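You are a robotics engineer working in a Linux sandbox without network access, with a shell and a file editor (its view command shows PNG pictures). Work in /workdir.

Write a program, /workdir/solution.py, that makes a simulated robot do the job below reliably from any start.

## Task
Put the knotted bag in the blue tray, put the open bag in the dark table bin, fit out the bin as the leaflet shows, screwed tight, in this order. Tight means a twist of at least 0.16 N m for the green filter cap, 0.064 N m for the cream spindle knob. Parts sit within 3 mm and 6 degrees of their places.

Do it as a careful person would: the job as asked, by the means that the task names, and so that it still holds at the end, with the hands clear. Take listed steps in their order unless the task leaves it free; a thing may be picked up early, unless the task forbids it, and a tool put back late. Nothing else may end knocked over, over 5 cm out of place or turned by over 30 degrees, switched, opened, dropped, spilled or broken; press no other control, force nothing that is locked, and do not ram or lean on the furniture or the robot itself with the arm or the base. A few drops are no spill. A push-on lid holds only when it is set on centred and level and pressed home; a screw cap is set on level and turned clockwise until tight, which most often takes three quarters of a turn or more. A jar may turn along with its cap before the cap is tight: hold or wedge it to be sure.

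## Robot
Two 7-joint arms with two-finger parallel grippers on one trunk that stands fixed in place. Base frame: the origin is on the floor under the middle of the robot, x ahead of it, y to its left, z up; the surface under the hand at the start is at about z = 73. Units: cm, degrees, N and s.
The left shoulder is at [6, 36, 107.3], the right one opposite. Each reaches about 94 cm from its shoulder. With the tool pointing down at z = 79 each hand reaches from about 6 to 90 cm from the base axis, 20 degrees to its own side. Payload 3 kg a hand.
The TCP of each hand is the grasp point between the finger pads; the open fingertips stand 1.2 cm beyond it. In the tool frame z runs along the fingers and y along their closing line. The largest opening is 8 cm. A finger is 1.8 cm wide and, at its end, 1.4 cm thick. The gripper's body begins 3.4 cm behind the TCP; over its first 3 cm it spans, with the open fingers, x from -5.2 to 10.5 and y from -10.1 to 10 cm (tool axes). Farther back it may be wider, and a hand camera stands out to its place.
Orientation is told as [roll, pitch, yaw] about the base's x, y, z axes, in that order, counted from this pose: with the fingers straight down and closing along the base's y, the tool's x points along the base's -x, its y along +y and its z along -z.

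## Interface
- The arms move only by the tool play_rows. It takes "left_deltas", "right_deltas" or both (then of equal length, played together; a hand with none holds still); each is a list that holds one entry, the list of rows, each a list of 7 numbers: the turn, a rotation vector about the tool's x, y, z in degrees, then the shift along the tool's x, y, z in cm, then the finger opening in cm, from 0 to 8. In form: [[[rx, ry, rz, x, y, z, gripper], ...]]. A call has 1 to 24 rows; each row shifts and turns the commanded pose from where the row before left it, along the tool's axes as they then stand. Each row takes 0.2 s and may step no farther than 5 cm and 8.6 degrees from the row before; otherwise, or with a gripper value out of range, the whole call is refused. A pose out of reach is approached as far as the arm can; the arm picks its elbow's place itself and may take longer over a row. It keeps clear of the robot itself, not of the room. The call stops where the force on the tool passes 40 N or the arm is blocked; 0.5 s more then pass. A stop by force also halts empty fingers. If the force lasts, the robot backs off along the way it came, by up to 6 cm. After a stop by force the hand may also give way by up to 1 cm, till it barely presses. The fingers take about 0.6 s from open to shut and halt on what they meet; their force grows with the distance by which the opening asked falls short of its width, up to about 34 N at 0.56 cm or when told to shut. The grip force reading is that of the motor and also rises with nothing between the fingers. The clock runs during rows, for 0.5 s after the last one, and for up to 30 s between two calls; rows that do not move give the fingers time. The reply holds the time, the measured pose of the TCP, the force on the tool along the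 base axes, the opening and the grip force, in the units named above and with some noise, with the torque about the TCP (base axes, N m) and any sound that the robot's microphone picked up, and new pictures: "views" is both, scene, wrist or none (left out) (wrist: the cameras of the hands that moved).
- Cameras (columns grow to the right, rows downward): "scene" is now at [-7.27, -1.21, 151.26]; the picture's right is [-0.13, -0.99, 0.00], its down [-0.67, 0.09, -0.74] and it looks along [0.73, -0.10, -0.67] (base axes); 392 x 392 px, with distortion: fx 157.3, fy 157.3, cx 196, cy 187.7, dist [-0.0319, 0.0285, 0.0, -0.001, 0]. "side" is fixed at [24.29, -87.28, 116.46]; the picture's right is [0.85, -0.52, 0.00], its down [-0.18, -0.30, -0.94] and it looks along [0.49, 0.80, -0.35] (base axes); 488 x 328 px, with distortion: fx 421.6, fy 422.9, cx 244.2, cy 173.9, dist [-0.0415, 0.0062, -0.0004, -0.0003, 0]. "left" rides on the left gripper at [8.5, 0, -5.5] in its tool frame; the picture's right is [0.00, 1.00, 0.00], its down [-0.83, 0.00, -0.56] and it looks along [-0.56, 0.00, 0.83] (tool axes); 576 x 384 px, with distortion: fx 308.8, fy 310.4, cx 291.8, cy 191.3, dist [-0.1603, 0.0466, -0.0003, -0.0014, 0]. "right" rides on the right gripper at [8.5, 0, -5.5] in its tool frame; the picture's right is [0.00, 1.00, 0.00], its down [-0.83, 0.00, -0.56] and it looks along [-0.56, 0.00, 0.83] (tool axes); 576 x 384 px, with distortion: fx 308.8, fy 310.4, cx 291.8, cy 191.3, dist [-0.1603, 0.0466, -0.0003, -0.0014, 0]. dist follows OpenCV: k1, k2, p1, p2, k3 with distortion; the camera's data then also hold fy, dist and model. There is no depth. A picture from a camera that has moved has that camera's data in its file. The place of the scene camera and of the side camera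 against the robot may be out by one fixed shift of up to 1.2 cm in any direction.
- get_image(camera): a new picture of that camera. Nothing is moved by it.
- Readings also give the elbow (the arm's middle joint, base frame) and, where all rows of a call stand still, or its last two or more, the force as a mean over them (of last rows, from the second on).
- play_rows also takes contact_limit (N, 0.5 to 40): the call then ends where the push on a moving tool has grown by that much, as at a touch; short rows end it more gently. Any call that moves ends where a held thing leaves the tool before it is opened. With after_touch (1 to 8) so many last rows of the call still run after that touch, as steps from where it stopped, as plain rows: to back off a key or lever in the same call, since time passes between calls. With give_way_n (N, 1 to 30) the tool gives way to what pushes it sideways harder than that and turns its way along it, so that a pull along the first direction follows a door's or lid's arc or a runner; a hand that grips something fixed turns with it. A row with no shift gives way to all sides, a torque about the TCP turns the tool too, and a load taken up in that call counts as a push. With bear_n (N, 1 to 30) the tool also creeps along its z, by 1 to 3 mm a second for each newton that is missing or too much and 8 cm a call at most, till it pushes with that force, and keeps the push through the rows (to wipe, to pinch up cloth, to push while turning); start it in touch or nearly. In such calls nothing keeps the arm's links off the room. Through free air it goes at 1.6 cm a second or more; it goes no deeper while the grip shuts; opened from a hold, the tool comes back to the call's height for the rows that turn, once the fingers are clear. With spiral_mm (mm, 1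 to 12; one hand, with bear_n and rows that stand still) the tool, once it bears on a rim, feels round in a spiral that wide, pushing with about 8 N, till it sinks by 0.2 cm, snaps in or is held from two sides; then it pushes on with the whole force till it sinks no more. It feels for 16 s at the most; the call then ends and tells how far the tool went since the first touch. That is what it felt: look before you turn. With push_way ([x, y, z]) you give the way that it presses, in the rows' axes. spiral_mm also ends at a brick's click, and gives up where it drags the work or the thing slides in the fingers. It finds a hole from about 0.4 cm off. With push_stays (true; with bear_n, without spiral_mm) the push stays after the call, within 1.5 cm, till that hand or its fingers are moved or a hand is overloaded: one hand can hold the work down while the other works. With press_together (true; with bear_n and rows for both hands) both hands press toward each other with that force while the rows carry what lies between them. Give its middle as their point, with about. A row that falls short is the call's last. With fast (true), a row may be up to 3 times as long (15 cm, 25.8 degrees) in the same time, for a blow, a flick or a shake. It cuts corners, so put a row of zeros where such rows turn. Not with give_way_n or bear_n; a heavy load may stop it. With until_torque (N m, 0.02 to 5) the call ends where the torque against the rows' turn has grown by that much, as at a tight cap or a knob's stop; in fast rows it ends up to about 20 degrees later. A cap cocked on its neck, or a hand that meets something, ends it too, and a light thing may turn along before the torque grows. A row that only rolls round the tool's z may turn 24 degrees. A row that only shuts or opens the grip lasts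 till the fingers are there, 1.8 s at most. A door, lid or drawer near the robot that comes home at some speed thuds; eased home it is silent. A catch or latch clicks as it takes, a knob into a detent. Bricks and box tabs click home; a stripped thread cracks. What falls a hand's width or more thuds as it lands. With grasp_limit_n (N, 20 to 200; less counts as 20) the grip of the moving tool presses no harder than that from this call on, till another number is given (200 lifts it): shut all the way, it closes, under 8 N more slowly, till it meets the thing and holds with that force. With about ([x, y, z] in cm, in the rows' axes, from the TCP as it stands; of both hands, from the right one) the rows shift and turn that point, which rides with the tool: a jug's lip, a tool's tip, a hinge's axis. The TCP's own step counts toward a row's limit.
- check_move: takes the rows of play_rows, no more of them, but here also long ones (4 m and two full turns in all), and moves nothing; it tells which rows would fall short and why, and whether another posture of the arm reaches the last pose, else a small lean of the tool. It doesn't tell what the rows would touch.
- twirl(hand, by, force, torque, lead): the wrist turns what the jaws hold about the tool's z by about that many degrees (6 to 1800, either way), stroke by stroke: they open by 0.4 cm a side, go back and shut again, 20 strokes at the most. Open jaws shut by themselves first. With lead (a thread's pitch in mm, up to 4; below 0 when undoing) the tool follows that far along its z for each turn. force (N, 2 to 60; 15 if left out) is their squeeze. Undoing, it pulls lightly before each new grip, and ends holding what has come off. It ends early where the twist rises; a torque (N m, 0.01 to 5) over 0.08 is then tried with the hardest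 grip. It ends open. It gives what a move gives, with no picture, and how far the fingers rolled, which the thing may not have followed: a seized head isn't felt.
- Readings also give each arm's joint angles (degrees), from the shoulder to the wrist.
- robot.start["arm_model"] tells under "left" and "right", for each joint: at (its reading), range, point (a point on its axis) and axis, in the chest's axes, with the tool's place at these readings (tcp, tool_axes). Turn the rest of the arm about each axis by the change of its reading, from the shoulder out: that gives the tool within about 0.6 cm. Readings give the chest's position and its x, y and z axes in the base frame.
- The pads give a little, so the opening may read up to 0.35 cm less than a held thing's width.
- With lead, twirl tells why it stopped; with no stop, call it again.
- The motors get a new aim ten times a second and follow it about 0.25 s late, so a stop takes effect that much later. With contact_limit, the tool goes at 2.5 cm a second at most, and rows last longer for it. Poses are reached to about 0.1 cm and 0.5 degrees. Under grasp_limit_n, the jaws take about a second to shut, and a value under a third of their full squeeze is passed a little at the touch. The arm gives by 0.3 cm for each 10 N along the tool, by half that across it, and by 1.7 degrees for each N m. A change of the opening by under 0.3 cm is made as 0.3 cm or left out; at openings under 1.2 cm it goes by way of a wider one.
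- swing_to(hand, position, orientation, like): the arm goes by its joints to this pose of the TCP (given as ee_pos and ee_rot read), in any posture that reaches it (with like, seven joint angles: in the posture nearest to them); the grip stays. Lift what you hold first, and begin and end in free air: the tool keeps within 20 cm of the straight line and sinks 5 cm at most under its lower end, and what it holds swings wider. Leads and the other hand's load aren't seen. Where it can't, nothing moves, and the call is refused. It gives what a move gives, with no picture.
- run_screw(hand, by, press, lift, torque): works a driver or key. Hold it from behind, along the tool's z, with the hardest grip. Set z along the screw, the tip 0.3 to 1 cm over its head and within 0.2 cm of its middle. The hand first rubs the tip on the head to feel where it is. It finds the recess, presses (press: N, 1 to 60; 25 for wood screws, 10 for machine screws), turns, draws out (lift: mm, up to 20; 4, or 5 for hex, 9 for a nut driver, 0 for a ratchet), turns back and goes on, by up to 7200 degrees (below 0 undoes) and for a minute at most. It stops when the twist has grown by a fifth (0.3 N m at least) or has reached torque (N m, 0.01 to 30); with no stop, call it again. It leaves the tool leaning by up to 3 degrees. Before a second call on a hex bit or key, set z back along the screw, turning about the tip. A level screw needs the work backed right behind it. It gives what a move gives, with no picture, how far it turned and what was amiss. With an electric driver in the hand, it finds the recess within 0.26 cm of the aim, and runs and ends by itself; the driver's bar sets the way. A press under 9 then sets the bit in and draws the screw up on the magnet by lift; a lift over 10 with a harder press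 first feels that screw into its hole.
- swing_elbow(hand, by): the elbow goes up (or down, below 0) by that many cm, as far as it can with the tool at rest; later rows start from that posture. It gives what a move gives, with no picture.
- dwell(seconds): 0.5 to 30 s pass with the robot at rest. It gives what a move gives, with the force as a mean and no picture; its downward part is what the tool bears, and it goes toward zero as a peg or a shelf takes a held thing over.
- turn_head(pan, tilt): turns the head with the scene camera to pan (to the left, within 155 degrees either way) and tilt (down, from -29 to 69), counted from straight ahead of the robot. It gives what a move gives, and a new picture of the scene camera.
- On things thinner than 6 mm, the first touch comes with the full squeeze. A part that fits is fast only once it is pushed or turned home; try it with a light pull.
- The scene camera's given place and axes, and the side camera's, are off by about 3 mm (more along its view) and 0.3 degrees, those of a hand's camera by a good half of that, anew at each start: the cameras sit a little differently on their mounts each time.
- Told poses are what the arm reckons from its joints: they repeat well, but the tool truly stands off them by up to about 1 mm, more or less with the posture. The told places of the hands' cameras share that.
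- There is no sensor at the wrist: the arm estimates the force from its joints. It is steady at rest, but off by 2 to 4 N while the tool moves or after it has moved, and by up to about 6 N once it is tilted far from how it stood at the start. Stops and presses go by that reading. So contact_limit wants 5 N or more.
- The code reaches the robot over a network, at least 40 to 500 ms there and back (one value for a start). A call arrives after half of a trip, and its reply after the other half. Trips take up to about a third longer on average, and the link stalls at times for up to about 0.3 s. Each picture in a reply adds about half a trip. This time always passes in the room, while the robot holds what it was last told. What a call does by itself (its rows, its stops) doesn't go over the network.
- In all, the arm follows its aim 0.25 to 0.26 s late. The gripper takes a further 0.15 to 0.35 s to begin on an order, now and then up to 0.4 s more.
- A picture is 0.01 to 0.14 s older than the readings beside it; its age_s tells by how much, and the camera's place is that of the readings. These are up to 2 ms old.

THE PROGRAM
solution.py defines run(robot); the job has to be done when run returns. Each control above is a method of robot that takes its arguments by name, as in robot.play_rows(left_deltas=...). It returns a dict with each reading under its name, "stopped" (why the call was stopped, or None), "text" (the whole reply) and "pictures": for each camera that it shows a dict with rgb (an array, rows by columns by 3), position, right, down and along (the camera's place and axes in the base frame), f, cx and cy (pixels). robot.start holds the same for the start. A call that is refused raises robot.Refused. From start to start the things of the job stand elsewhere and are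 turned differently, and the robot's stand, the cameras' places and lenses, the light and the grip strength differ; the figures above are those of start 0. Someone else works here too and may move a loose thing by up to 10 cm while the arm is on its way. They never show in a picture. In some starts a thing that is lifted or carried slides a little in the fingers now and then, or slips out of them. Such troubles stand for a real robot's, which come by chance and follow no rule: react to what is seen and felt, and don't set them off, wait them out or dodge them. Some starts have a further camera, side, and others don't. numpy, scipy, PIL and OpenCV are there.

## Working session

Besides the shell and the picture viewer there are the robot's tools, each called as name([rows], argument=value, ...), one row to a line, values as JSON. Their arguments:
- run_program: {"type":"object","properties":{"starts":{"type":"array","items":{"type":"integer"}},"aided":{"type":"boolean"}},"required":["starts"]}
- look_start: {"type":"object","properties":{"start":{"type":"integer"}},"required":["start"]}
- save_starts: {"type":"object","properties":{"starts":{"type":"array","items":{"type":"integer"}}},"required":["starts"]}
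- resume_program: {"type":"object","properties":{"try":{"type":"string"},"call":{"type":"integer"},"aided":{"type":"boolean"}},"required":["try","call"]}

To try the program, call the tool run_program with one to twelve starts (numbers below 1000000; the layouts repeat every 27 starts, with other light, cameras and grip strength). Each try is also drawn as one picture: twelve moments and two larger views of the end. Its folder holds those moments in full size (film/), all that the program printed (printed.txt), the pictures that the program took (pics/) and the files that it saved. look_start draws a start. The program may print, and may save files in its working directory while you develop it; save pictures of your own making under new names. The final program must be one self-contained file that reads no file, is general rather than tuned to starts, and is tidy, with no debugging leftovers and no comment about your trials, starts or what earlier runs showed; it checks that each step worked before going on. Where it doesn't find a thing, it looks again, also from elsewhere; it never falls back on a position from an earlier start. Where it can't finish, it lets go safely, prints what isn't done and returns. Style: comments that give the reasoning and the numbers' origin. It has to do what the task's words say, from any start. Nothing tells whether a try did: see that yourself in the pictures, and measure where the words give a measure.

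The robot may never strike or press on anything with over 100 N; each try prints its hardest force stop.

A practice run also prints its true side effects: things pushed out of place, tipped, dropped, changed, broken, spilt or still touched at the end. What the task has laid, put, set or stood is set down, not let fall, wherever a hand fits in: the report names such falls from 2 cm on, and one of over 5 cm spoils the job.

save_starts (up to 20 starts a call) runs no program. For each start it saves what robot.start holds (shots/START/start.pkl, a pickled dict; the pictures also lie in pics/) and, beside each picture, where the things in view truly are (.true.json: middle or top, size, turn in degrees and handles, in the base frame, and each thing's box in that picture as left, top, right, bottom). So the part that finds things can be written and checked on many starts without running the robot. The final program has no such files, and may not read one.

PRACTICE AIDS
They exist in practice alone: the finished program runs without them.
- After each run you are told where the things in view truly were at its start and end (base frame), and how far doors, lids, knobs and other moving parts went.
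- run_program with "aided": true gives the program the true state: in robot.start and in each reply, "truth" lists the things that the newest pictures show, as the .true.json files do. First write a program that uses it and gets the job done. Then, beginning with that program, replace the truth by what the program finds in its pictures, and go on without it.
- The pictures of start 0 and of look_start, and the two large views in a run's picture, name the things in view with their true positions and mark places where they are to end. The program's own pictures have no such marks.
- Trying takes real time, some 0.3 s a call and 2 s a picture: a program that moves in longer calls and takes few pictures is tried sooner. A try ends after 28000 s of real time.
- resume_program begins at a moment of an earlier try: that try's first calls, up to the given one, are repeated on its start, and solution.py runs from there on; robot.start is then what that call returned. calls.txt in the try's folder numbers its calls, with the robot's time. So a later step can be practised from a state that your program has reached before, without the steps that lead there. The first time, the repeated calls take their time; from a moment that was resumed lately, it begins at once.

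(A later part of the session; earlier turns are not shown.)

```bash
cd /workdir && cat src/00_head.py src/10_motion.py src/20_things.py
```

```text
"""Change the bag of a table bin and fit the bin out as its leaflet shows.

Order of work: knotted bag into the tray, open bag into the bin, then the leaflet's steps: rim
ring, lid, charcoal filter, filter cap (screwed), two bag rolls, two spindle knobs (screwed),
brush and scent bottle.

Every thing has a small model (outline and colours). It is found by colour in pictures of the
hand cameras and pinned down by fitting the model's edges. The same models are the obstacles
from which each grip, each carrying height and each screwing stroke is chosen.

Units are cm, degrees, N and N m; places are in the robot's base frame unless said otherwise.
"""

import collections
import copy
import functools
import itertools

import cv2
import numpy as np
from scipy.ndimage import grey_opening, maximum_filter
from scipy.spatial.transform import Rotation

# ------------------------------------------------------------------ the arms

TOOL_DOWN = np.diag([-1.0, 1.0, -1.0])      # the tool's axes at roll = pitch = yaw = 0
UP = np.array([0.0, 0.0, 1.0])
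WRIST_BACK, WRIST_ASIDE = 20.7, 8.8         # wrist centre from the TCP (arm_model)
REACH = 71.1                                # shoulder to wrist centre; the straight arm gives 71.9
CAMERA_MOUNT = np.array([8.5, 0.0, -5.5])   # a hand camera's nominal place in the tool's frame
LINK_RADIUS = 5.5
GIVE = 0.047                                # cm that the arm yields for each N of a push down
ROWS_PER_CALL = 24


class Trouble(Exception):
    """A step went wrong; it may be tried anew after a fresh look."""


def unit(v):
    return v / (np.linalg.norm(v, axis=-1, keepdims=True) + 1e-12)


def turn(axis, degrees):
    return Rotation.from_rotvec(np.asarray(axis) * degrees, degrees=True).as_matrix()


def tool_axes(yaw, pitch=0.0, roll=0.0):
    """Below zero, pitch leans the hand back to its camera's side, about the closing line."""
    angles = np.stack(np.broadcast_arrays(roll, pitch, yaw), axis=-1)
    return Rotation.from_euler("xyz", angles, degrees=True).as_matrix() @ TOOL_DOWN


def swing(a, b):
    """The shortest rotation that takes direction a to direction b."""
    normal = np.cross(a, b) + [0.0, 1e-9, 0.0]      # the small part settles the way where they are opposed
    size = np.linalg.norm(normal)
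    return turn(normal / size, np.degrees(np.arctan2(size, np.dot(a, b))))


def angle_between(a, b):
    return np.degrees(Rotation.from_matrix(a.T @ b).magnitude())


class Arm:
    """One arm: its readings, and moves to poses in the base frame."""

    def __init__(self, robot, side):
        self.robot, self.side = robot, side
        self.outward = 1.0 if side == "left" else -1.0
        start = robot.start
        self.shoulder = np.add(start["chest position"], start["arm_model"][side]["point"][0])
        self.opening = min(8.0, start[side + "_gripper_width"])
        self.held = None            # the part in the fingers,
        self.held_pos = None        # its foot and
        self.held_axis = None       # its axis, in the tool's frame
        self.mount = CAMERA_MOUNT
        self.board_hue = np.zeros(2)    # as its camera renders it
        self._read(start)

    def _read(self, reply):
        roll, pitch, yaw = reply[self.side + "_ee_rot"]
        self.axes = tool_axes(yaw, pitch, roll)
        self.pos = np.array(reply[self.side + "_ee_pos"], float)
        self.force = np.array(reply[self.side + "_ft_force"], float)
        self.torque = np.array(reply[self.side + "_wrist_torque"], float)
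        self.width = reply[self.side + "_gripper_width"]
        self.stopped = reply["stopped"]
        self.picture = reply.get("pictures", {}).get(self.side)

    def angles(self, axes):
        """Yaw, pitch and roll, the yaw counted within the turn that the last joint allows."""
        roll, pitch, yaw = Rotation.from_matrix(axes @ TOOL_DOWN).as_euler("xyz", degrees=True)
        middle = -60.0 * self.outward
        return np.array([(yaw - middle + 180.0) % 360.0 - 180.0 + middle, pitch, roll])

    def posture(self, pos, axes):
        """For one pose or many: wrist centre, the way from it up the forearm, the last joint's angle."""
        along = axes[..., 2]
        top = pos - WRIST_BACK * along
        forearm = unit(self.shoulder - top)
        for _ in range(2):
            aside = unit(forearm - along * (forearm * along).sum(axis=-1, keepdims=True))
            wrist = top + WRIST_ASIDE * aside
            span = np.linalg.norm(self.shoulder - wrist, axis=-1, keepdims=True)
            line = (self.shoulder - wrist) / span
            # Triangle of upper arm (32.7) and forearm (39.3), whose roll axis is 12 degrees steeper.
            rise = np.arccos(np.clip((span ** 2 + 39.3 ** 2 - 32.7 ** 2) / (2 * span * 39.3), -1, 1)) + 0.21
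            forearm = np.cos(rise) * line + np.sin(rise) * unit(UP - line * line[..., 2:])
        x, y, _ = np.einsum("...i,...ij->j...", aside, axes)
        joint = np.degrees(np.arctan2(self.outward * y, x))
        return wrist, forearm, (joint + 225.0) % 360.0 - 225.0

    def spare_reach(self, pos, axes):
        """How far the arm is from being stretched (cm); below 0 where it can't take the pose."""
        wrist, forearm, joint = self.posture(pos, axes)
        in_range = (-190.0 < joint) & (joint < 100.0)       # the last joint's, less 19 degrees at each end
        bent = (forearm * axes[..., 2]).sum(axis=-1) > -0.96        # a straight wrist would flip over
        return np.where(in_range & bent, REACH - np.linalg.norm(self.shoulder - wrist, axis=-1), -1.0)

    def path(self, start, goal, step):
        """Poses on the straight line from start to goal, one for each row."""
        a, b = self.angles(start[1]), self.angles(goal[1])
        count = int(max(1, np.ceil(np.linalg.norm(goal[0] - start[0]) / step), np.ceil(np.abs(b - a).sum() / 7.5)))
        return [(start[0] + (goal[0] - start[0]) * k / count, tool_axes(*(a + (b - a) * k / count)))
                for k in range(1, count + 1)]

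    def drawn_in(self, pos, axes):
        """The pose, shifted toward the shoulder as far as it is out of reach."""
        inward = self.shoulder - self.posture(pos, axes)[0]
        return pos + unit(inward * [1, 1, 0]) * max(np.linalg.norm(inward) - REACH, 0.0), axes

    def play(self, poses, **options):
        """Step through poses, counted from the measured one. True if no call was stopped."""
        pos, axes, rows = self.pos, self.axes, []
        for new_pos, new_axes in poses:
            spin = Rotation.from_matrix(axes.T @ new_axes).as_rotvec(degrees=True)
            rows.append([float(v) for v in (*spin, *((new_pos - pos) @ axes), self.opening)])
            pos, axes = new_pos, new_axes
        for first in range(0, len(rows), ROWS_PER_CALL):
            chunk = {self.side + "_deltas": [rows[first:first + ROWS_PER_CALL]]}
            try:
                self._read(self.robot.play_rows(**chunk, **options))
            except self.robot.Refused as refusal:
                raise Trouble(f"a move was refused ({refusal})") from refusal
            if self.held and (self.width < self.held.kind.widths[0] or "left the tool" in (self.stopped or "")):
                lost, self.held = self.held, None
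                raise Trouble(f"the {lost.name} left the fingers")
            if self.stopped:
                return False
        return True

    def move(self, *goals, step=3.0):
        """Go through free air by way of the goals. The arm lags by a row, so it gets one at each corner."""
        poses = [(self.pos, self.axes)]
        for goal in goals:
            poses += self.path(poses[-1], goal, step) + [goal]
        if not self.play([self.drawn_in(*pose) for pose in poses[1:-2]] + poses[-1:]):
            raise Trouble(f"the {self.side} hand was stopped on its way ({self.stopped})")
        if np.linalg.norm(self.pos - poses[-1][0]) > 0.5:
            self.settle(*poses[-1], within=0.3)

    def settle(self, pos, axes, within=0.04):
        """Joint friction leaves about 1 mm; asking again for what is missing works that off."""
        for _ in range(5):
            there = np.linalg.norm((pos - self.pos) * [1, 1, 0.4]) < within and angle_between(self.axes, axes) < 0.5
            if there or self.force @ unit(pos - self.pos) < -9.0:       # or something is in the way
                break
            self.play(self.path((self.pos, self.axes), (pos, axes), 2.0))
        if np.linalg.norm(pos - self.pos) > 0.5:
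            raise Trouble(f"the {self.side} hand does not get to its place")

    def feel(self, shift, limit=6.0, step=0.25):
        """Shift slowly until something is touched. True if it was."""
        poses = self.path((self.pos, self.axes), (self.pos + shift, self.axes), step)
        return not self.play(poses, contact_limit=limit)

    def shift(self, shift, step=1.0):
        return self.play(self.path((self.pos, self.axes), (self.pos + shift, self.axes), step))

    def jaws(self, opening, squeeze=200):
        self.opening = float(opening)
        self.play([(self.pos, self.axes)], grasp_limit_n=squeeze)

    def look(self):
        self.play([(self.pos, self.axes)], views="wrist")
        return View(self.picture, self)

    def links(self, pos, axes):
        """Middles of balls of LINK_RADIUS that cover wrist and forearm. Both forearms bulge to the right."""
        wrist, forearm, _ = self.posture(pos, axes)
        bulge = 7.5 * unit(np.cross(forearm, axes[..., 2]))
        balls = [wrist + out * bulge + up * forearm for out, up in ((0, 0), (0.5, 0), (1, 0), (1, 8), (0.5, 16), (0, 24))]
        return np.stack([pos - WRIST_BACK * axes[..., 2], *balls], axis=-2)

    @property
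    def load(self):
        """The held part, where it is now."""
        return self.held.placed(self.pos + self.axes @ self.held_pos, swing(UP, self.axes @ self.held_axis))

    def pose_for(self, foot, yaw):
        """The tool's pose that has the held part upright with its foot at that point."""
        axes = tool_axes(yaw)
        axes = swing(axes @ self.held_axis, UP) @ axes
        return foot - axes @ self.held_pos, axes


@functools.lru_cache(maxsize=None)
def hand_points(opening):
    """Points on the hand's lower surface in the tool's frame: (fingers, the rest).

    The sizes are those of the robot's description and of pictures of one hand taken by the other.
    """
    fingers = [(x, side * (opening / 2 + y), z) for side in (-1, 1) for x in (-0.95, 0.0, 0.95)
               for y, z in ((0.0, 1.2), (1.4, 1.2), (1.4, -0.6), (2.0, -1.4), (2.6, -2.2))]
    body = [(x * half_x, y, z) for z, half_x, half_y in ((-3.4, 2.0, 9.8), (-4.8, 2.3, 10.3), (-7.0, 2.7, 10.4),
                                                         (-10.3, 3.2, 10.4))
            for x in (-1, 0, 1) for y in np.linspace(-half_y, half_y, 15)]
    back_box = [(x, y, z) for x in (-3.3, -5.3) for y in (-1.6, 0.0, 1.6) for z in (-4.6, -5.8, -7.0, -8.3)]
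    camera = [(x, y, z) for x, z in ((4.0, -8.6), (5.7, -7.8), (7.3, -6.4), (8.4, -5.6), (9.5, -4.9), (10.9, -7.0))
              for y in (-1.4, 0.0, 1.4)]
    flange = [(4.6 * np.cos(a), 4.6 * np.sin(a), z) for z in (-10.5, -14.0, -18.0)
              for a in np.linspace(0, 2 * np.pi, 12, endpoint=False)]
    handle = [(-d, side * d, -11.0) for d in (5.0, 7.2) for side in (-1, 1)]
    return np.array(fingers), np.array(body + back_box + camera + flange + handle)


# ---------------------------------------------------------------- the things

TABLE_Z = 73.0
BOARD_Z = TABLE_Z + 0.9     # the work board is 9 mm thick
WORK_X, WORK_Y = (48.0, 94.0), (-62.0, 62.0)    # the part of the table that the hands reach
FREE_X, FREE_Y = (63.0, 82.0), (-34.0, 30.0)    # the middle of it, well inside the board's edges

# Ranges of log brightness, log(green / red) and log(green / blue), each less that of the beige
# board in the same picture, which takes out exposure and colour cast. Measured on the parts.
COLOURS = {
    "green": ((-1.5, 0.7), (0.26, 0.8), (0.45, 1.3)),
    "fir": ((-1.5, -0.1), (0.5, 1.1), (0.3, 0.7)),
    "lime": ((-0.9, 0.6), (0.11, 0.21), (0.22, 0.62)),
    "cream": ((0.08, 0.9), (0.015, 0.06), (-0.09, -0.03)),
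    "pale": ((-0.5, 0.6), (-0.01, 0.12), (-0.11, 0.05)),
    "dark": ((-2.5, -0.3), (0.01, 0.1), (-0.23, -0.08)),
    "black": ((-3.5, -0.6), (-0.03, 0.2), (-0.23, 0.15)),
    "blue": ((-0.8, 0.6), (0.24, 0.39), (-0.36, -0.21)),
    "teal": ((-1.4, 0.4), (0.42, 1.2), (-0.16, -0.01)),
    "wood": ((-0.9, 0.4), (-0.25, -0.1), (0.1, 0.31)),
    "straw": ((-1.2, -0.2), (-0.12, -0.01), (0.08, 0.27)),
}


class Kind:
    """The shape of a thing, and how it is held.

    outline: (radius, height, colour of the next stretch) from the middle of the foot outward,
        up and over the top; the thing is this line turned about its axis.
    extras:  more such outlines, each with its place on the thing.
    slab:    half length, half width, height and colour of a rectangular base.
    grip:    height above the foot at which the lowest corner of the fingertips is to be.
    grip_radius: for things taken by their wall, the wall's distance from the axis.
    widths:  the least and the most that the jaws read when they hold it.
    """

    def __init__(self, name, outline, extras=(), slab=None, grip=0.0, grip_radius=0.0, widths=(0.0, 0.0)):
        self.name, self.slab = name, slab
        self.grip, self.grip_radius, self.widths = grip, grip_radius, widths
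        self.pieces = [((0.0, 0.0), outline)] + list(extras)
        self.radius = max(point[0] for point in outline)
        self.height = max(point[1] for point in outline)
        self.colour = [point[2] for point in outline if point[2] != "pale"][-1]
        self.faces = [np.array(column) for column in zip(*itertools.chain(*self.stretches()))][:4]
        self.paint, self.surround = self._colour_samples()
        self.hull = np.vstack([lathe(point, np.linspace(0, 2 * np.pi, 8 + 3 * int(point[0]), endpoint=False))
                               for point in outline])

    def stretches(self):
        """Each straight stretch of the outlines: place, its two ends, its outward normal, its colour."""
        for place, outline in self.pieces:
            yield [(np.array([*place, 0.0]), np.array(a[:2], float), np.array(b[:2], float),
                    unit(np.array([b[1] - a[1], a[0] - b[0]], float)), a[2]) for a, b in zip(outline, outline[1:])]

    def _colour_samples(self):
        """Points on the surface with their normal, area and colour; and points just off each corner
        of the outline with the normals of the two faces that meet there."""
        paint, surround = [], []
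        round_about = np.linspace(0, 2 * np.pi, 8, endpoint=False)
        for piece in itertools.islice(self.stretches(), 1):
            for place, a, b, normal, colour in piece:
                length = np.linalg.norm(b - a)
                for share in ((0.25, 0.75) if length > 1.4 else (0.5,)):
                    middle = a + share * (b - a)
                    for point, facing in zip(lathe(middle, round_about + share), lathe(normal, round_about + share)):
                        paint.append((place + point, facing, middle[0] * min(length, max(1.4, length / 2)), colour))
            for (place, _, b, before, _), (_, _, _, after, _) in zip(piece, piece[1:]):
                if before[0] * after[1] - before[1] * after[0] > 0.3 and before[0] + after[0] > 0 and not self.slab:
                    off = b + (0.5 + 0.1 * self.radius) * unit(before + after)
                    surround += zip(place + lathe(off, round_about), lathe(before, round_about),
                                    lathe(after, round_about))
        if self.slab:
            half_x, half_y, top, colour, middle = self.slab
            for x, y in itertools.product(np.linspace(-0.9, 0.9, 5), repeat=2):
                point = np.array([middle[0] + x * half_x, middle[1] + y * half_y, top])
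                paint.append((point, UP, half_x * half_y / 6, colour))
                if max(abs(x), abs(y)) > 0.8:
                    surround.append((point + 2.4 * np.array([x, y, 0]), UP, -UP))
        return [np.array(column) for column in zip(*paint)], [np.array(column) for column in zip(*surround)]

    def hides(self, points, eye, swell=-0.03):
        """Which points have a face of the thing, moved out by swell, between them and eye (in its frame)."""
        place, a, b, normal = self.faces
        start, way = points[..., None, :] - place, unit(eye - points)[..., None, :]
        # Each face is a cone: outward * radius + upward * height = level. Solve for the line of sight.
        (outward, upward), level = normal.T, (normal * a).sum(axis=1) + swell
        rest, fall = level - upward * start[..., 2], upward * way[..., 2]
        square = outward ** 2 * (way[..., :2] ** 2).sum(axis=-1) - fall ** 2 + 1e-12
        half = outward ** 2 * (start[..., :2] * way[..., :2]).sum(axis=-1) + rest * fall
        root = np.sqrt(np.maximum(half ** 2 - square * (outward ** 2 * (start[..., :2] ** 2).sum(axis=-1) - rest ** 2), 0))
        # Of the two crossings, this is the one where the face looks toward the eye.
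        distance = (np.sign(outward) * root - half) / square
        met = start + distance[..., None] * way
        flat = np.stack([np.hypot(met[..., 0], met[..., 1]), met[..., 2]], axis=-1)
        length = np.linalg.norm(b - a, axis=1)
        along = ((flat - (a + b) / 2) * (b - a)).sum(axis=-1) / length
        on_face = (np.abs((flat * normal).sum(axis=-1) - level) < 1e-3) & (np.abs(along) < length / 2 + max(swell, 0))
        return (on_face & (distance > 0.15)).any(axis=-1)

    def edges(self, eye):
        """Points and directions of the edges that show from eye, all in the thing's own frame."""
        points, directions = [], []
        for piece in self.stretches():
            seen_from = eye - piece[0][0]
            bearing, away = np.arctan2(seen_from[1], seen_from[0]), np.hypot(*seen_from[:2])
            for (place, _, b, before, colour), (_, _, _, after, next_colour) in zip(piece, piece[1:]):
                angles = bearing + np.linspace(0, 2 * np.pi, int(12 + 14 * b[0]), endpoint=False)
                rim = lathe(b, angles)
                sight = unit(seen_from - rim)
                one, other = ((lathe(normal, angles) * sight).sum(1) for normal in (before, after))
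                shows = one * other < 0
                if colour != next_colour or before @ after < 0.5:
                    shows |= (one > 0) & (other > 0)
                points.append(place + rim[shows])
                directions.append(lathe((1.0, 0.0), angles + np.pi / 2)[shows])
            for place, a, b, normal, _ in piece:
                # A wall shows as two lines, where the line of sight grazes it.
                cosine = (normal @ a - normal[1] * seen_from[2]) / (normal[0] * away + 1e-9)
                count = int(np.linalg.norm(b - a) / 0.3)
                if abs(cosine) < 1 and normal[0] > 0 and count:
                    for angle in bearing + np.array([[-1.0], [1.0]]) * np.arccos(cosine):
                        low, high = lathe(a, angle), lathe(b, angle)
                        points.append(place + low + (np.arange(count)[:, None] + 0.5) / count * (high - low))
                        directions.append(np.repeat(unit(high - low), count, axis=0))
        if self.slab:
            half_x, half_y, top, _, middle = self.slab
            corners = np.array([(middle[0] + x * half_x, middle[1] + y * half_y, top)
                                for x, y in ((-1, -1), (1, -1), (1, 1), (-1, 1), (-1, -1))])
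            for a, b in zip(corners, corners[1:]):
                points.append(a + np.linspace(0.1, 0.9, 25)[:, None] * (b - a))
                directions.append(np.tile(unit(b - a), (25, 1)))
        return np.vstack(points), np.vstack(directions)


def lathe(point, angles):
    """A (radius, height) pair turned about the z axis by each of the angles."""
    return np.stack([point[0] * np.cos(angles), point[0] * np.sin(angles), np.full(len(angles), point[1])], axis=1)


def socket(inner, top):
    return [(inner + 0.31, 1.5, "dark"), (inner + 0.31, top, "dark"), (inner, top, "dark"), (inner, 1.5, "dark")]


# All sizes were measured in close pictures of the parts. The bin's frame has its origin under
# the middle of the drum; its y axis points from the sockets to the drum.
SPINDLES = ((-3.3, -10.2), (3.3, -10.2))
BRUSH_SOCKET, BOTTLE_SOCKET = (-3.3, -15.5), (3.3, -15.5)
SPINDLE = [(0.37, 1.8, "pale"), (0.37, 8.0, "pale"), (0.3, 8.1, "pale"), (0.3, 9.4, "pale"), (0, 9.4, "pale")]

BIN = Kind("bin", [(5.8, 1.5, "black"), (6.55, 14.6, "dark"), (6.3, 14.6, "black"), (5.55, 1.6, "black"),
                   (0, 1.6, "dark")],
           extras=[(BRUSH_SOCKET, socket(2.04, 3.0)), (BOTTLE_SOCKET, socket(1.64, 3.82)),
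                   (SPINDLES[0], SPINDLE), (SPINDLES[1], SPINDLE)],
           slab=(7.2, 13.0, 1.35, "dark", (0.0, -5.5)))
TRAY = Kind("tray", [(5.0, 0.4, "blue"), (0, 0.4, "blue")], slab=(6.45, 6.45, 3.45, "blue", (0.0, 0.0)))
KNOTTED_BAG = Kind("knotted bag", [(0, 0, "green"), (3.4, 0, "green"), (4.6, 3.0, "green"), (4.6, 7.5, "green"),
                                   (3.3, 10.0, "green"), (0.9, 12.4, "green"), (1.9, 16.5, "green"),
                                   (0, 16.5, "green")], grip=13.0, widths=(1.0, 3.2))
OPEN_BAG = Kind("open bag", [(0, 0, "green"), (4.0, 0, "green"), (5.0, 10.9, "green"), (4.95, 10.9, "green"),
                             (4.0, 0.5, "pale"), (2.6, 0.3, "green"), (0, 0.3, "green")],
                grip=9.15, grip_radius=4.9, widths=(0.06, 0.7))
RING = Kind("rim ring", [(5.58, 0, "lime"), (6.15, 0, "lime"), (6.15, 0.8, "lime"), (6.91, 0.8, "lime"),
                         (6.91, 1.9, "lime"), (6.76, 2.2, "lime"), (5.63, 2.2, "lime"), (5.58, 0, "lime"),
                         (6.15, 0, "lime")], grip=0.7, grip_radius=6.23, widths=(1.1, 1.8))
LID = Kind("lid", [(5.4, 0.7, "pale"), (6.7, 0.7, "pale"), (6.69, 1.08, "cream"), (1.93, 1.67, "pale"),
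                   (1.93, 3.6, "cream"), (1.58, 3.6, "pale"), (1.58, 2.6, "pale")], grip=2.1, widths=(3.5, 4.1))
FILTER = Kind("filter", [(0, 0, "dark"), (1.4, 0, "dark"), (1.5, 0.13, "dark"), (1.5, 2.02, "dark"),
                         (1.4, 2.2, "dark"), (0, 2.2, "dark")], grip=1.1, widths=(2.6, 3.2))
CAP = Kind("filter cap", [(0, 0, "lime"), (2.46, 0.05, "lime"), (2.45, 2.66, "lime"), (0, 2.7, "lime")],
           grip=0.8, widths=(4.5, 5.2))
ROLL = Kind("bag roll", [(0.47, 0, "green"), (1.75, 0.05, "green"), (1.76, 1.58, "fir"), (1.77, 1.96, "pale"),
                         (1.77, 4.23, "fir"), (1.76, 4.6, "green"), (1.75, 6.15, "green"), (0.47, 6.2, "green"),
                         (0.47, 5.9, "green")], grip=4.4, widths=(3.1, 3.7))
KNOB = Kind("spindle knob", [(0, 0, "pale"), (0.89, 0, "pale"), (0.9, 0.5, "pale"), (1.37, 0.51, "pale"),
                             (1.38, 1.62, "cream"), (1.08, 1.9, "cream"), (0, 1.9, "cream")],
            grip=0.45, widths=(2.4, 3.0))
BRUSH = Kind("brush", [(0, 0, "straw"), (1.85, 0, "straw"), (1.8, 2.0, "wood"), (1.95, 2.5, "wood"),
                       (1.93, 3.2, "wood"), (1.54, 3.6, "wood"), (0.87, 4.0, "wood"), (0.87, 5.2, "wood"),
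                       (1.42, 5.85, "wood"), (1.43, 7.05, "wood"), (1.24, 7.36, "wood"), (0.63, 7.7, "wood"),
                       (0, 7.72, "wood")], grip=5.4, widths=(2.4, 3.1))
BOTTLE = Kind("scent bottle", [(0, 0, "pale"), (1.43, 0, "pale"), (1.59, 0.25, "pale"), (1.59, 6.55, "pale"),
                               (0.8, 7.5, "pale"), (1.07, 7.71, "teal"), (1.08, 9.6, "teal"), (0.94, 9.8, "teal"),
                               (0, 9.8, "teal")], grip=7.8, widths=(1.7, 2.3))
BAGS = (KNOTTED_BAG, OPEN_BAG)
REVERSIBLE = (FILTER, ROLL)     # the same at both ends

# length: degrees from the start of the thread to its end; lead: cm for each turn; twist: what the
# task calls tight. The lid turns along under its cap at about 0.018 N m for each N that presses
# it down, so 25 N hold it against well over twice that twist. The knob is squeezed lightly: then
# the pads slip at about 0.4 N m, which spares its thread.
Thread = collections.namedtuple("Thread", "length lead twist press squeeze")
THREADS = {CAP: Thread(530.0, 0.3, 0.16, 25.0, 200), KNOB: Thread(2140.0, 0.1, 0.064, 7.0, 20)}


class Thing:
    """A thing of the job: where the middle of its foot is, how it is turned, and where it belongs.

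    seat is the place for its foot in the frame of its host.
    """

    def __init__(self, kind, host=None, seat=None):
        self.kind, self.name = kind, kind.name
        self.host, self.seat = host, seat
        self.pos, self.axes = None, np.eye(3)       # no place while it is in a hand or lost
        self.last_seen = None       # its middle when a grip on it was last planned
        self.rests_on = None        # the thing that it stands in or on, if any
        self.turned = 0.0           # how far it has been screwed on
        self.askew = kind is RING   # it may lean: the ring can lie over the board's edge, and so can what fell

    def placed(self, pos, axes):
        """A double of the thing at another pose."""
        double = copy.copy(self)
        double.pos, double.axes = pos, axes
        return double

    @property
    def seated(self):
        return self.host is not None and self.rests_on is self.host

    @property
    def middle(self):
        return self.at(0, 0, self.kind.height / 2)

    @property
    def tilt(self):
        return np.degrees(np.arccos(np.clip(self.axes[2, 2], -1, 1)))

    @property
    def home(self):
        """Where its foot belongs; for a screwed part, at the depth that it has reached on the thread."""
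        thread = THREADS.get(self.kind)
        rest = thread.lead * max(thread.length - self.turned, 0) / 360 if thread else 0.0
        return self.host.at(*self.seat) + rest * UP

    @property
    def base(self):
        """The lowest thing of the stack that it is part of."""
        return self.rests_on.base if self.rests_on else self

    def rides_on(self, thing):
        return self.rests_on is not None and (self.rests_on is thing or self.rests_on.rides_on(thing))

    def at(self, x, y, z):
        return self.pos + self.axes @ np.array([x, y, z])

    def columns(self):
        """The room it takes, as upright columns: x, y, half length, half width, turn, corner radius, top."""
        columns, lean = [], np.sin(np.radians(self.tilt))
        for place, outline in self.kind.pieces:
            levels = [(r, z) for r, z, _ in outline if r > 0]
            if lean < 0.2:
                levels = [(r, z) for r, z in levels if not any(s >= r - 0.05 and (h - z) * self.axes[2, 2] > 0
                                                               for s, h in levels)]
            else:
                levels += [np.mean(pair, axis=0) for pair in zip(levels, levels[1:])]
            for radius, height in levels:
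                x, y, z = self.at(*place, height)
                columns.append((x, y, 0.0, 0.0, 0.0, radius, z + radius * lean))
        if self.kind.slab:
            half_x, half_y, top, _, middle = self.kind.slab
            x, y, z = self.at(*middle, top + 0.1)
            columns.append((x, y, half_x, half_y, np.arctan2(self.axes[1, 0], self.axes[0, 0]), 0.0, z))
        return columns


def aside_and_above(points, things):
    """For each point and each column of the things: how far the point is beside it, and above it."""
    board = (0.0, 0.0, 0.0, 0.0, 0.0, 999.0, BOARD_Z)
    columns = [board] + [column for thing in things for column in thing.columns()]
    x, y, half_x, half_y, angle, radius, top = np.array(columns, np.float32).T
    points = points.astype(np.float32)
    dx, dy = points[..., 0, None] - x, points[..., 1, None] - y
    along = np.abs(dx * np.cos(angle) + dy * np.sin(angle)) - half_x
    across = np.abs(dy * np.cos(angle) - dx * np.sin(angle)) - half_y
    aside = np.hypot(np.maximum(along, 0), np.maximum(across, 0)) + np.minimum(np.maximum(along, across), 0) - radius
    return aside, points[..., 2, None] - top


def floor_under(points, things, radius=0.0):
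    """The height of the highest of the things, or else of the board, within radius of each point."""
    aside, above = aside_and_above(points, things)
    return points[..., 2] - np.where(aside < radius, above, np.inf).min(axis=-1)


def gaps(points, things, board=False):
    """Each point's distance from the nearest of the things (or the board); below 0 inside one."""
    aside, above = aside_and_above(points, things)
    distance = np.hypot(np.maximum(aside, 0), np.maximum(above, 0)) + np.minimum(np.maximum(aside, above), 0)
    return distance[..., 0 if board else 1:].min(axis=-1, initial=np.inf)
```

```bash
cd /workdir && cat src/30_vision.py src/40_scene.py
```

```text
# -------------------------------------------------------------------- seeing

class View:
    """One picture of a hand camera, with the hand's pose at that moment."""

    def __init__(self, picture, arm):
        left, _, right = np.linalg.svd(np.array([picture["right"], picture["down"], picture["along"]], float))
        self.axes = (left @ right).T
        self.eye = arm.pos + arm.axes @ arm.mount
        self.focal = np.array([picture["f"], picture.get("fy", picture["f"])])
        self.centre = np.array([picture["cx"], picture["cy"]])
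        self.dist = np.asarray(picture.get("dist", np.zeros(5)), float)
        self.tool_pos, self.tool_axes, self.width = arm.pos, arm.axes, arm.width
        self.image = cv2.GaussianBlur(np.asarray(picture["rgb"], np.float32), (0, 0), 0.7)
        self.size = np.array(self.image.shape[1::-1])
        self.board_hue = arm.board_hue
        self.in_hand = []       # the held part, once it is known how it lies in the fingers
        self._likeness = {}

    def project(self, points):
        local = (points - self.eye) @ self.axes
        depth = np.maximum(local[..., 2], 1e-2)
        x, y = local[..., 0] / depth, local[..., 1] / depth
        r2 = np.minimum(x * x + y * y, 3.0)     # beyond the picture's corners the lens model means nothing
        k1, k2, p1, p2, k3 = self.dist
        radial = 1 + r2 * (k1 + r2 * (k2 + r2 * k3))
        bent = np.stack([x * radial + 2 * p1 * x * y + p2 * (r2 + 2 * x * x),
                         y * radial + p1 * (r2 + 2 * y * y) + 2 * p2 * x * y], axis=-1)
        return bent * self.focal + self.centre

    def in_frame(self, pixels):
        return ((pixels > 3) & (pixels < self.size - 4)).all(axis=-1)

    def behind_fingers(self, points):
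        local, eye = (points - self.tool_pos) @ self.tool_axes, (self.eye - self.tool_pos) @ self.tool_axes
        hidden = np.zeros(points.shape[:-1], bool)
        for x in (-0.9, -0.3, 0.3, 0.9):        # cuts through the 1.8 cm wide fingers
            share = (eye[0] - x) / np.maximum(eye[0] - local[..., 0], 1e-3)
            out = np.abs(eye[1] + share * (local[..., 1] - eye[1])) - self.width / 2
            z = eye[2] + share * (local[..., 2] - eye[2])
            hidden |= (share < 1.02) & (z < 1.1) & (out > -0.15) & (out < 1.6 + np.clip(-0.4 - z, 0, 1.3))
        return hidden

    def shows(self, points, blockers):
        """Which of the points are in the picture and hidden neither by a finger nor by a blocker."""
        visible = self.in_frame(self.project(points)) & ~self.behind_fingers(points)
        for thing in (*blockers, *self.in_hand):
            local = (points[visible] - thing.pos) @ thing.axes
            visible[visible] = ~thing.kind.hides(local, (self.eye - thing.pos) @ thing.axes, swell=0.08)
        return visible

    def sample(self, image, pixels):
        pixels = pixels.astype(np.float32)
        return cv2.remap(image, pixels[..., 0], pixels[..., 1], cv2.INTER_LINEAR, borderMode=cv2.BORDER_REPLICATE)

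    def tones(self):
        """Log brightness and the two log colour ratios, each less that of the board around there."""
        logs = np.log(cv2.GaussianBlur(self.image, (0, 0), 0.8) + 6.0)
        hues = np.float32(logs[..., 1:2] - logs[..., ::2] - self.board_hue)
        brightness, board = logs.mean(axis=2), np.float32(np.abs(hues).max(axis=2) < 0.02) + 1e-3
        level = cv2.GaussianBlur(board * brightness, (0, 0), 30) / cv2.GaussianBlur(board, (0, 0), 30)
        return np.dstack([brightness - level, hues])

    def likeness(self, colour):
        """For each pixel, 1 where it has that colour, falling to 0 outside the colour's ranges."""
        if colour not in self._likeness:
            low, high = np.array(COLOURS[colour], np.float32).T
            excess = np.maximum(np.maximum(low - self.tones, self.tones - high), 0) / np.float32([0.08, 0.02, 0.03])
            self._likeness[colour] = np.exp(-0.5 * (excess ** 2).sum(axis=2))
        return self._likeness[colour]

    def colour_match(self, kind, feet, axes, blockers=()):
        """For each of many places of a thing: how well its colours show there, less how much of
        them shows just around it; and the share of it that is in view."""
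        points, normals, areas, colours = kind.paint
        points = feet[:, None] + points @ axes.T
        # Pale and straw faces are much like the board, and the drum's black walls mirror it.
        weights = areas * np.where(np.isin(colours, ("pale", "straw", "black")), 0.1, 1.0)
        weights = weights * np.maximum((unit(self.eye - points) * (normals @ axes.T)).sum(axis=2) - 0.1, 0)
        if len(feet) == 1:
            weights[0, kind.hides(kind.paint[0], (self.eye - feet[0]) @ axes)] = 0
        seen, pixels = weights * self.shows(points, blockers), self.project(points)
        match = np.zeros_like(seen)
        for colour in set(colours):
            match[:, colours == colour] = self.sample(self.likeness(colour), pixels[:, colours == colour])
        score = (match * seen).sum(axis=1) / (seen.sum(axis=1) + 1e-6)

        points, before, after = kind.surround
        points = feet[:, None] + points @ axes.T
        sight = self.eye - points
        around = (sight * (before @ axes.T)).sum(axis=2) * (sight * (after @ axes.T)).sum(axis=2) < 0
        spill = self.sample(self.likeness(kind.colour), self.project(points))
        score -= 0.6 * (spill * around).sum(axis=1) / (around.sum(axis=1) + 1e-6)
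        return score, seen.sum(axis=1) / (weights.sum(axis=1) + 1e-6)

    def likely_places(self, kind, axes, feet):
        """Where on a grid of places for its foot the colours suggest such a thing, as (score, foot)."""
        own = kind.paint[0][kind.paint[3] == kind.colour]
        trial = sum(self.sample(self.likeness(kind.colour), self.project(feet + axes @ point))
                    for point in own[::len(own) // 5]) > 1.5
        scores = np.zeros(trial.shape)
        if trial.any():
            score, share = self.colour_match(kind, feet[trial], axes)
            scores[trial] = score * np.minimum(share / 0.6, 1)
        peaks = (scores == maximum_filter(scores, 7)) & (scores > 0.3)
        return list(zip(scores[peaks], feet[peaks]))

    def edge_profiles(self, points, directions, reach):
        """Pixels and normals of model edges, and the picture's contrast across each, in half pixels."""
        pixels = self.project(points)
        along = unit(self.project(points + 0.01 * directions) - pixels)
        normals = along[:, ::-1] * [-1, 1]
        across = pixels[:, None] + np.arange(-reach - 0.5, reach + 0.6, 0.5)[:, None] * normals[:, None]
        colours = sum(self.sample(self.image, across + k * along[:, None]) for k in (-1.2, 0, 1.2)) / 3
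        return pixels, normals, np.linalg.norm(colours[:, 2:] - colours[:, :-2], axis=2)


SHIFT_X, SHIFT_Y, SHIFT_Z, TURN_X, TURN_Y, TURN_Z = np.diag([1.0, 1.0, 1.0] + [np.pi / 180] * 3)


def fit_edges(views, edges_of, pos, axes, freedom, sweep=2):
    """Move a model (pos, axes) until its edges lie on those of the pictures.

    edges_of(view, pos, axes) gives the edges that show. Each row of freedom is a way in which the
    model may be off, as shift and turn, by about the most to be expected. The first sweep of
    them are tried all through on a grid, then all are refined by least squares.
    Returns the pose and the share of the model's edges that were found.
    """
    freedom = np.array(freedom)
    total, found = np.zeros(len(freedom)), 0.0
    for reach, span in ((None, 1.0), (None, 0.25), (3, 0), (2, 0), (2, 0)):
        slopes, profiles = [], []
        for view in views:
            points, directions = edges_of(view, pos, axes)
            if len(points) < 4:
                continue
            pixels, normals, profile = view.edge_profiles(points, directions, reach or 40)
            nudged = points + 0.01 * (freedom[:, None, :3] + np.cross(freedom[:, None, 3:], points - pos))
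            slopes.append(100 * ((view.project(nudged) - pixels) * normals).sum(axis=2).T)
            profiles.append(profile)
        if sum(map(len, slopes)) < 15:
            return pos, axes, 0.0
        slopes, profiles = np.vstack(slopes), np.vstack(profiles)
        rows, middle = np.arange(len(slopes)), profiles.shape[1] // 2
        if reach is None:
            counts = np.clip(span * np.abs(slopes[:, :sweep]).mean(axis=0), 2, 20 if sweep < 3 else 9).astype(int)
            grid = np.array(list(itertools.product(*(np.linspace(-span, span, 2 * n + 1) for n in counts))))
            strength = profiles / (profiles + 8.0)      # so that a few glaring edges don't outvote the rest
            mesh = np.linalg.norm(span * np.abs(slopes[:, :sweep]).mean(axis=0) / counts)
            strength = maximum_filter(strength, (1, int(2 * mesh) | 1))     # lest the grid step over an edge
            index = np.clip(np.rint(2 * grid @ slopes[:, :sweep].T).astype(int) + middle, 0, 2 * middle)
            step = np.zeros(len(freedom))
            step[:sweep] = grid[(strength[rows, index].mean(axis=1) - 0.01 * (grid ** 2).sum(axis=1)).argmax()]
        else:
            peak = np.clip(profiles.argmax(axis=1), 1, 2 * middle - 1)
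            before, top, after = (profiles[rows, peak + k] for k in (-1, 0, 1))
            clear = (top >= before) & (top >= after) & (top > 2.5)
            offset = (peak - middle + clear * 0.5 * (after - before) / np.maximum(2 * top - before - after, 1e-6)) / 2
            step = np.zeros(len(freedom))
            for _ in range(6):
                miss = offset - slopes @ step
                weights = clear * top / (top + 4.0) / (1 + (miss / (0.4 * reach)) ** 2) ** 2
                step = np.linalg.solve(slopes.T @ (slopes * weights[:, None]) + 4 * np.eye(len(step)),
                                       slopes.T @ (weights * offset) - 4 * total * (np.arange(len(step)) >= sweep))
            found = np.mean(clear & (np.abs(miss) < 1.0))
        total += step
        move = step @ freedom
        pos, axes = pos + move[:3], Rotation.from_rotvec(move[3:]).as_matrix() @ axes
    return pos, axes, found


def edges_of_kind(kind, blockers):
    """An edges_of for fit_edges: the edges of that kind of thing which neither it nor a blocker hides."""
    def edges_of(view, pos, axes):
        eye = (view.eye - pos) @ axes
        points, directions = kind.edges(eye)
        keep = ~kind.hides(points, eye)
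        points, directions = pos + points[keep] @ axes.T, directions[keep] @ axes.T
        keep = view.shows(points, blockers)
        return points[keep], directions[keep]
    return edges_of


def fit_load(arm, view):
    """How the held part lies in the fingers now: its foot and its axis in the tool's frame.

    It may have slid down or along the pads, tipped about the closing line, or sagged a little.
    """
    load, (x, y, _) = arm.load, arm.axes.T
    sag, tip = (np.radians(1) * np.r_[np.cross(line, load.pos - arm.pos), line] for line in (x, y))
    freedom = [SHIFT_Z, np.r_[0.8 * x, 0, 0, 0], 12 * tip, 0.5 * sag]
    foot, axes, found = fit_edges([view], edges_of_kind(load.kind, ()), load.pos - 0.5 * UP, load.axes, freedom, sweep=3)
    if found < 0.4:
        return arm.held_pos, arm.held_axis
    if angle_between(axes, load.axes) > 4:
        return (foot - arm.pos) @ arm.axes, axes[:, 2] @ arm.axes
    # Less of a tilt is noise. Sideways, up to 2 mm, this picture is no better than those before the grip.
    shift = load.placed(foot, axes).middle - load.middle
    shift[:2] -= 0.5 * np.clip(shift[:2], -0.2, 0.2)
    return arm.held_pos + shift @ arm.axes, arm.held_axis


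def edges_of_fingertips(view, pos, axes):
    """The edges of the fingertips' faces toward the camera: black pad, white finger behind it."""
    points, directions = [], []
    lines = (((0.93, -0.45), (0.93, 0.8)), ((1.42, -0.45), (1.42, 0.8)), ((0.15, 0.91), (1.3, 0.91)),
             ((0.15, -0.55), (0.8, -0.55)))
    for side, (a, b) in itertools.product((-1, 1), lines):
        a, b = (np.array([0.9, side * (view.width / 2 + y), z]) for y, z in (a, b))
        points.append(np.linspace(a, b, 12))
        directions.append(np.tile(unit(b - a), (12, 1)))
    return pos + np.vstack(points) @ axes.T, np.vstack(directions) @ axes.T


def calibrate_camera(arm):
    """Learn how the camera sits on the hand, from the fingertips, and how it renders the board."""
    view = arm.look()
    freedom = [np.r_[view.axes[:, k] * most, 0, 0, 0] for k, most in enumerate((0.5, 0.5, 0.8))]
    seems, _, found = fit_edges([view], edges_of_fingertips, arm.pos, arm.axes, freedom, sweep=3)
    arm.mount = arm.mount + (arm.pos - seems) @ arm.axes
    # The board's is the commonest colour in the middle of the table.
    middle = np.array([(x, y, BOARD_Z) for x in np.arange(60, 89, 1.5) for y in np.arange(-36, 37, 1.5)])
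    hues = view.sample(view.tones, view.project(middle[view.shows(middle, ())])[None])[0, :, 1:]
    alike = np.abs(hues[:, None] - hues).max(axis=2) < 0.025
    arm.board_hue = arm.board_hue + np.median(hues[alike[alike.sum(axis=1).argmax()]], axis=0)
    return found


# ------------------------------------------------------------ what is where

Fit = collections.namedtuple("Fit", "merit pos axes edges")


class Scene:
    """All things of the job, and the ways to find them in pictures."""

    def __init__(self):
        self.bin, self.tray = Thing(BIN), Thing(TRAY)
        self.knotted_bag = Thing(KNOTTED_BAG, self.tray, (0, 0, 0.4))
        self.open_bag = Thing(OPEN_BAG, self.bin, (0, 0, 1.6))
        self.ring = Thing(RING, self.bin, (0, 0, 13.8))
        self.lid = Thing(LID, self.ring, (0, 0, 1.5))
        # In the order of the task and the leaflet; of two alike, the far one comes first.
        self.parts = [self.knotted_bag, self.open_bag, self.ring, self.lid,
                      Thing(FILTER, self.lid, (0, 0, 2.6)), Thing(CAP, self.lid, (0, 0, 2.6)),
                      *(Thing(ROLL, self.bin, (*spindle, 1.6)) for spindle in SPINDLES[::-1]),
                      *(Thing(KNOB, self.bin, (*spindle, 8.03)) for spindle in SPINDLES[::-1]),
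                      Thing(BRUSH, self.bin, (*BRUSH_SOCKET, 1.6)), Thing(BOTTLE, self.bin, (*BOTTLE_SOCKET, 1.6))]
        # In the order of search: the large ones first, since they hide and resemble the small ones.
        self.things = [self.bin, self.tray, *sorted(self.parts, key=lambda part: -part.kind.radius * part.kind.height)]

    def besides(self, *left_out):
        """The things whose place is known, but for these."""
        return [thing for thing in self.things if thing.pos is not None and thing not in left_out]

    def others_if(self, thing, pos, axes):
        """The other things as they would stand with this one at that pose: what rests on it goes along."""
        spin = axes @ thing.axes.T
        return [other.placed(pos + spin @ (other.pos - thing.pos), spin @ other.axes) if other.rides_on(thing)
                else other for other in self.besides(thing)]

    def move(self, thing, pos, axes):
        """Give a thing a new pose. A stack moves as one."""
        if thing.seated and thing.kind not in BAGS:
            thing, pos, axes = thing.base, thing.base.pos + pos - thing.pos, thing.base.axes
        for other, moved in zip(self.besides(thing), self.others_if(thing, pos, axes)):
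            other.pos, other.axes = moved.pos, moved.axes
        thing.pos, thing.axes = pos, axes

    def colour_score(self, thing, views, pos, axes):
        """How well the thing's colours show at that pose, and how much of it is in view."""
        others = self.others_if(thing, pos, axes)
        scores, shares = np.hstack([view.colour_match(thing.kind, pos[None], axes, others) for view in views])
        # The less of it shows, the nearer the score is to an undecided one.
        return (scores @ shares + 0.05) / (shares.sum() + 0.1), shares.max()

    def fit(self, thing, views, pos, axes, within, height=0.0, tilt=0.0):
        """The best pose near this one. A merit over 0 speaks for the thing being there."""
        freedom = [within * SHIFT_X, within * SHIFT_Y]
        middle = axes[:, 2] * thing.kind.height / 2
        about_middle = [np.r_[np.cross(middle, spin[3:]), spin[3:]] for spin in (TURN_X, TURN_Y, TURN_Z)]
        if thing.kind.slab or abs(axes[2, 2]) < 0.7:
            freedom.append((6 if thing.kind.slab else 14) * within * about_middle[2])
        sweep = len(freedom)
        freedom += [height * SHIFT_Z] * (height > 0) + [tilt * spin for spin in about_middle[:2]] * (tilt > 0)
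        edges_of = edges_of_kind(thing.kind, self.others_if(thing, pos, axes))
        pos, axes, found = fit_edges(views, edges_of, pos, axes, freedom, sweep)
        colour, _ = self.colour_score(thing, views, pos, axes)
        # Bags are creased, so few of their edges lie where the model has them.
        shape = found + 0.25 * (thing.kind in BAGS)
        return Fit(min(colour + shape - 1.0, 2 * (colour - 0.45), 3 * (shape - 0.35)), pos, axes, found)

    def best_fit(self, thing, views, pos, axes, within):
        """As fit, with the freedom that the thing has. One that may lean is tried with a lean to each side."""
        if thing.seated or not thing.askew:
            return self.fit(thing, views, pos, axes, within, height=0.15)
        middle, half = thing.placed(pos, axes).middle, thing.kind.height / 2
        leans = [turn(way, 6.0) @ axes for way in ((0, 0, 0), (1, 0, 0), (-1, 0, 0), (0, 1, 0), (0, -1, 0))]
        best = max((self.fit(thing, views, middle - half * lean[:, 2], lean, within, height=0.5, tilt=6.0)
                    for lean in leans), key=lambda fit: fit.edges)
        return best._replace(axes=swing(axes[:, 2], best.axes[:, 2]) @ axes)     # no spin about its own axis

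    def guesses(self, thing, views, fallen=False, near=None):
        """Poses at which the colours suggest the thing, the likeliest first.

        They are standing ones or, if it may have fallen, any at rest; all over the table or near a spot.
        """
        kind = thing.kind
        yaws = {BIN: range(-60, 61, 15), TRAY: range(-45, 45, 15)}.get(kind, [0])
        rests = [(turn(UP, yaw), kind.height / 2) for yaw in yaws]
        if fallen and kind.height > 0.6 * kind.radius:
            rests += [(turn(UP, yaw) @ turn((0, 1, 0), 90), kind.radius)
                      for yaw in range(0, 180 if kind in REVERSIBLE else 360, 20)]
        if fallen and kind in (RING, LID, CAP, KNOB):
            rests.append((turn((0, 1, 0), 180), kind.height / 2))
        step = 1.0 if kind.radius > 3 else 0.5
        spans = (WORK_X, WORK_Y) if near is None else [(middle - 7.0, middle + 7.0) for middle in near[:2]]
        floor = np.dstack(np.meshgrid(*(np.arange(*span, step) for span in spans), [BOARD_Z]))
        others = [other for other in self.besides(thing) if not other.rides_on(thing)]
        if fallen:
            stack = [other for other in others if other.base is self.bin]
            others = [other for other in others if other not in stack]
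            wide = [other for other in stack if other.kind.radius > 3]
            floor[..., 2] = grey_opening(floor_under(floor, wide), 3)      # nothing comes to rest on a spindle
        found = [(score, foot, axes) for axes, height in rests for view in views for score, foot
                 in view.likely_places(kind, axes, floor + height * UP - axes[:, 2] * kind.height / 2)]
        scored, count = [], collections.Counter()
        for _, foot, axes in sorted(found, key=lambda guess: -guess[0]):
            middle = (foot + axes[:, 2] * kind.height / 2) * [1, 1, 0] + BOARD_Z * UP
            if (count[round(axes[2, 2])] < 30
                    and not any(axes is old[2] and np.linalg.norm(foot - old[1]) < 1.5 for old in scored)
                    and gaps(middle, others) > 0.5 * min(kind.radius, kind.height / 2)):
                count[round(axes[2, 2])] += 1
                scored.append((self.colour_score(thing, views, foot, axes)[0], foot, axes))
        return [(foot, axes) for score, foot, axes in sorted(scored, key=lambda guess: -guess[0]) if score > 0.3]

    def search(self, thing, views, to_beat=0.0):
        """Look all over the table for a thing that stands on it. False if it isn't seen."""
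        fits = [self.best_fit(thing, views, *guess, 0.7 + 0.15 * thing.kind.radius)
                for guess in self.guesses(thing, views)[:3]]
        best = max(fits, key=lambda fit: fit.merit, default=None)
        if best is None or best.merit <= to_beat:
            return False
        thing.rests_on = None
        self.move(thing, best.pos, best.axes)
        return True

    def make_out(self, part, views, near=None):
        """The ways in which a part may lie that has perhaps fallen, the likeliest first."""
        fits, tried = [], collections.Counter()
        for foot, axes in self.guesses(part, views, True, near):
            tried[round(axes[2, 2])] += 1       # a few of each: upright, on its side, upside down
            if tried[round(axes[2, 2])] <= (3 if round(axes[2, 2]) else 6):
                fits += [self.fit(part, views, foot + drop * UP, axes, 1.0, height=0.5, tilt=8.0)
                         for drop in (0.0, TABLE_Z - BOARD_Z)]      # on the board or beside it
        return sorted(fits, key=lambda fit: -fit.merit)

    def follow(self, thing, views, within=1.0, or_search=False):
        """Pin a thing down near where it was, or perhaps where it plainly is now. False if it isn't seen."""
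        fit = self.best_fit(thing, views, thing.pos, thing.axes, within)
        merit = max(fit.merit, fit.edges - 0.6)     # where it was before, its edges alone are proof
        if thing.kind.slab:
            merit = min(merit, 3 * (fit.edges - 0.48))      # moved along its side, it still fits in part
        if or_search and merit < 0.2 and not thing.rests_on and self.search(thing, views, max(fit.merit + 0.15, merit, 0.1)):
            return True
        if merit > -0.1:
            self.move(thing, fit.pos, fit.axes)
        return merit > -0.1

    def find_in_seat(self, part, views):
        """See whether a part is in its seat."""
        bag = part.kind in BAGS
        fit = self.fit(part, views, part.home, np.eye(3), 2.0 if bag else 0.5, height=0.5)
        if fit.merit < 0 or np.linalg.norm((fit.pos - part.home) * [1, 1, 0.6]) > (2.5 if bag else 0.5):
            return False
        part.pos, part.axes, part.rests_on = np.r_[fit.pos[:2], part.home[2]] if bag else part.home, np.eye(3), part.host
        return True

    def find_in_bin(self, views):
        """See whether the knotted bag stands in the drum: its tuft shows over the rim."""
        bag, pos = self.knotted_bag, self.bin.at(0, 0, 1.6)
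        tuft = pos + UP * (bag.kind.height - 1.0)
        green = [view.sample(view.likeness("green"), view.project(tuft[None, None])) > 0.5
                 for view in views if view.shows(tuft[None], ())]
        if green and np.mean(green) > 0.6:
            bag.pos, bag.axes, bag.rests_on = pos, np.eye(3), self.bin
            return True
        return False
```

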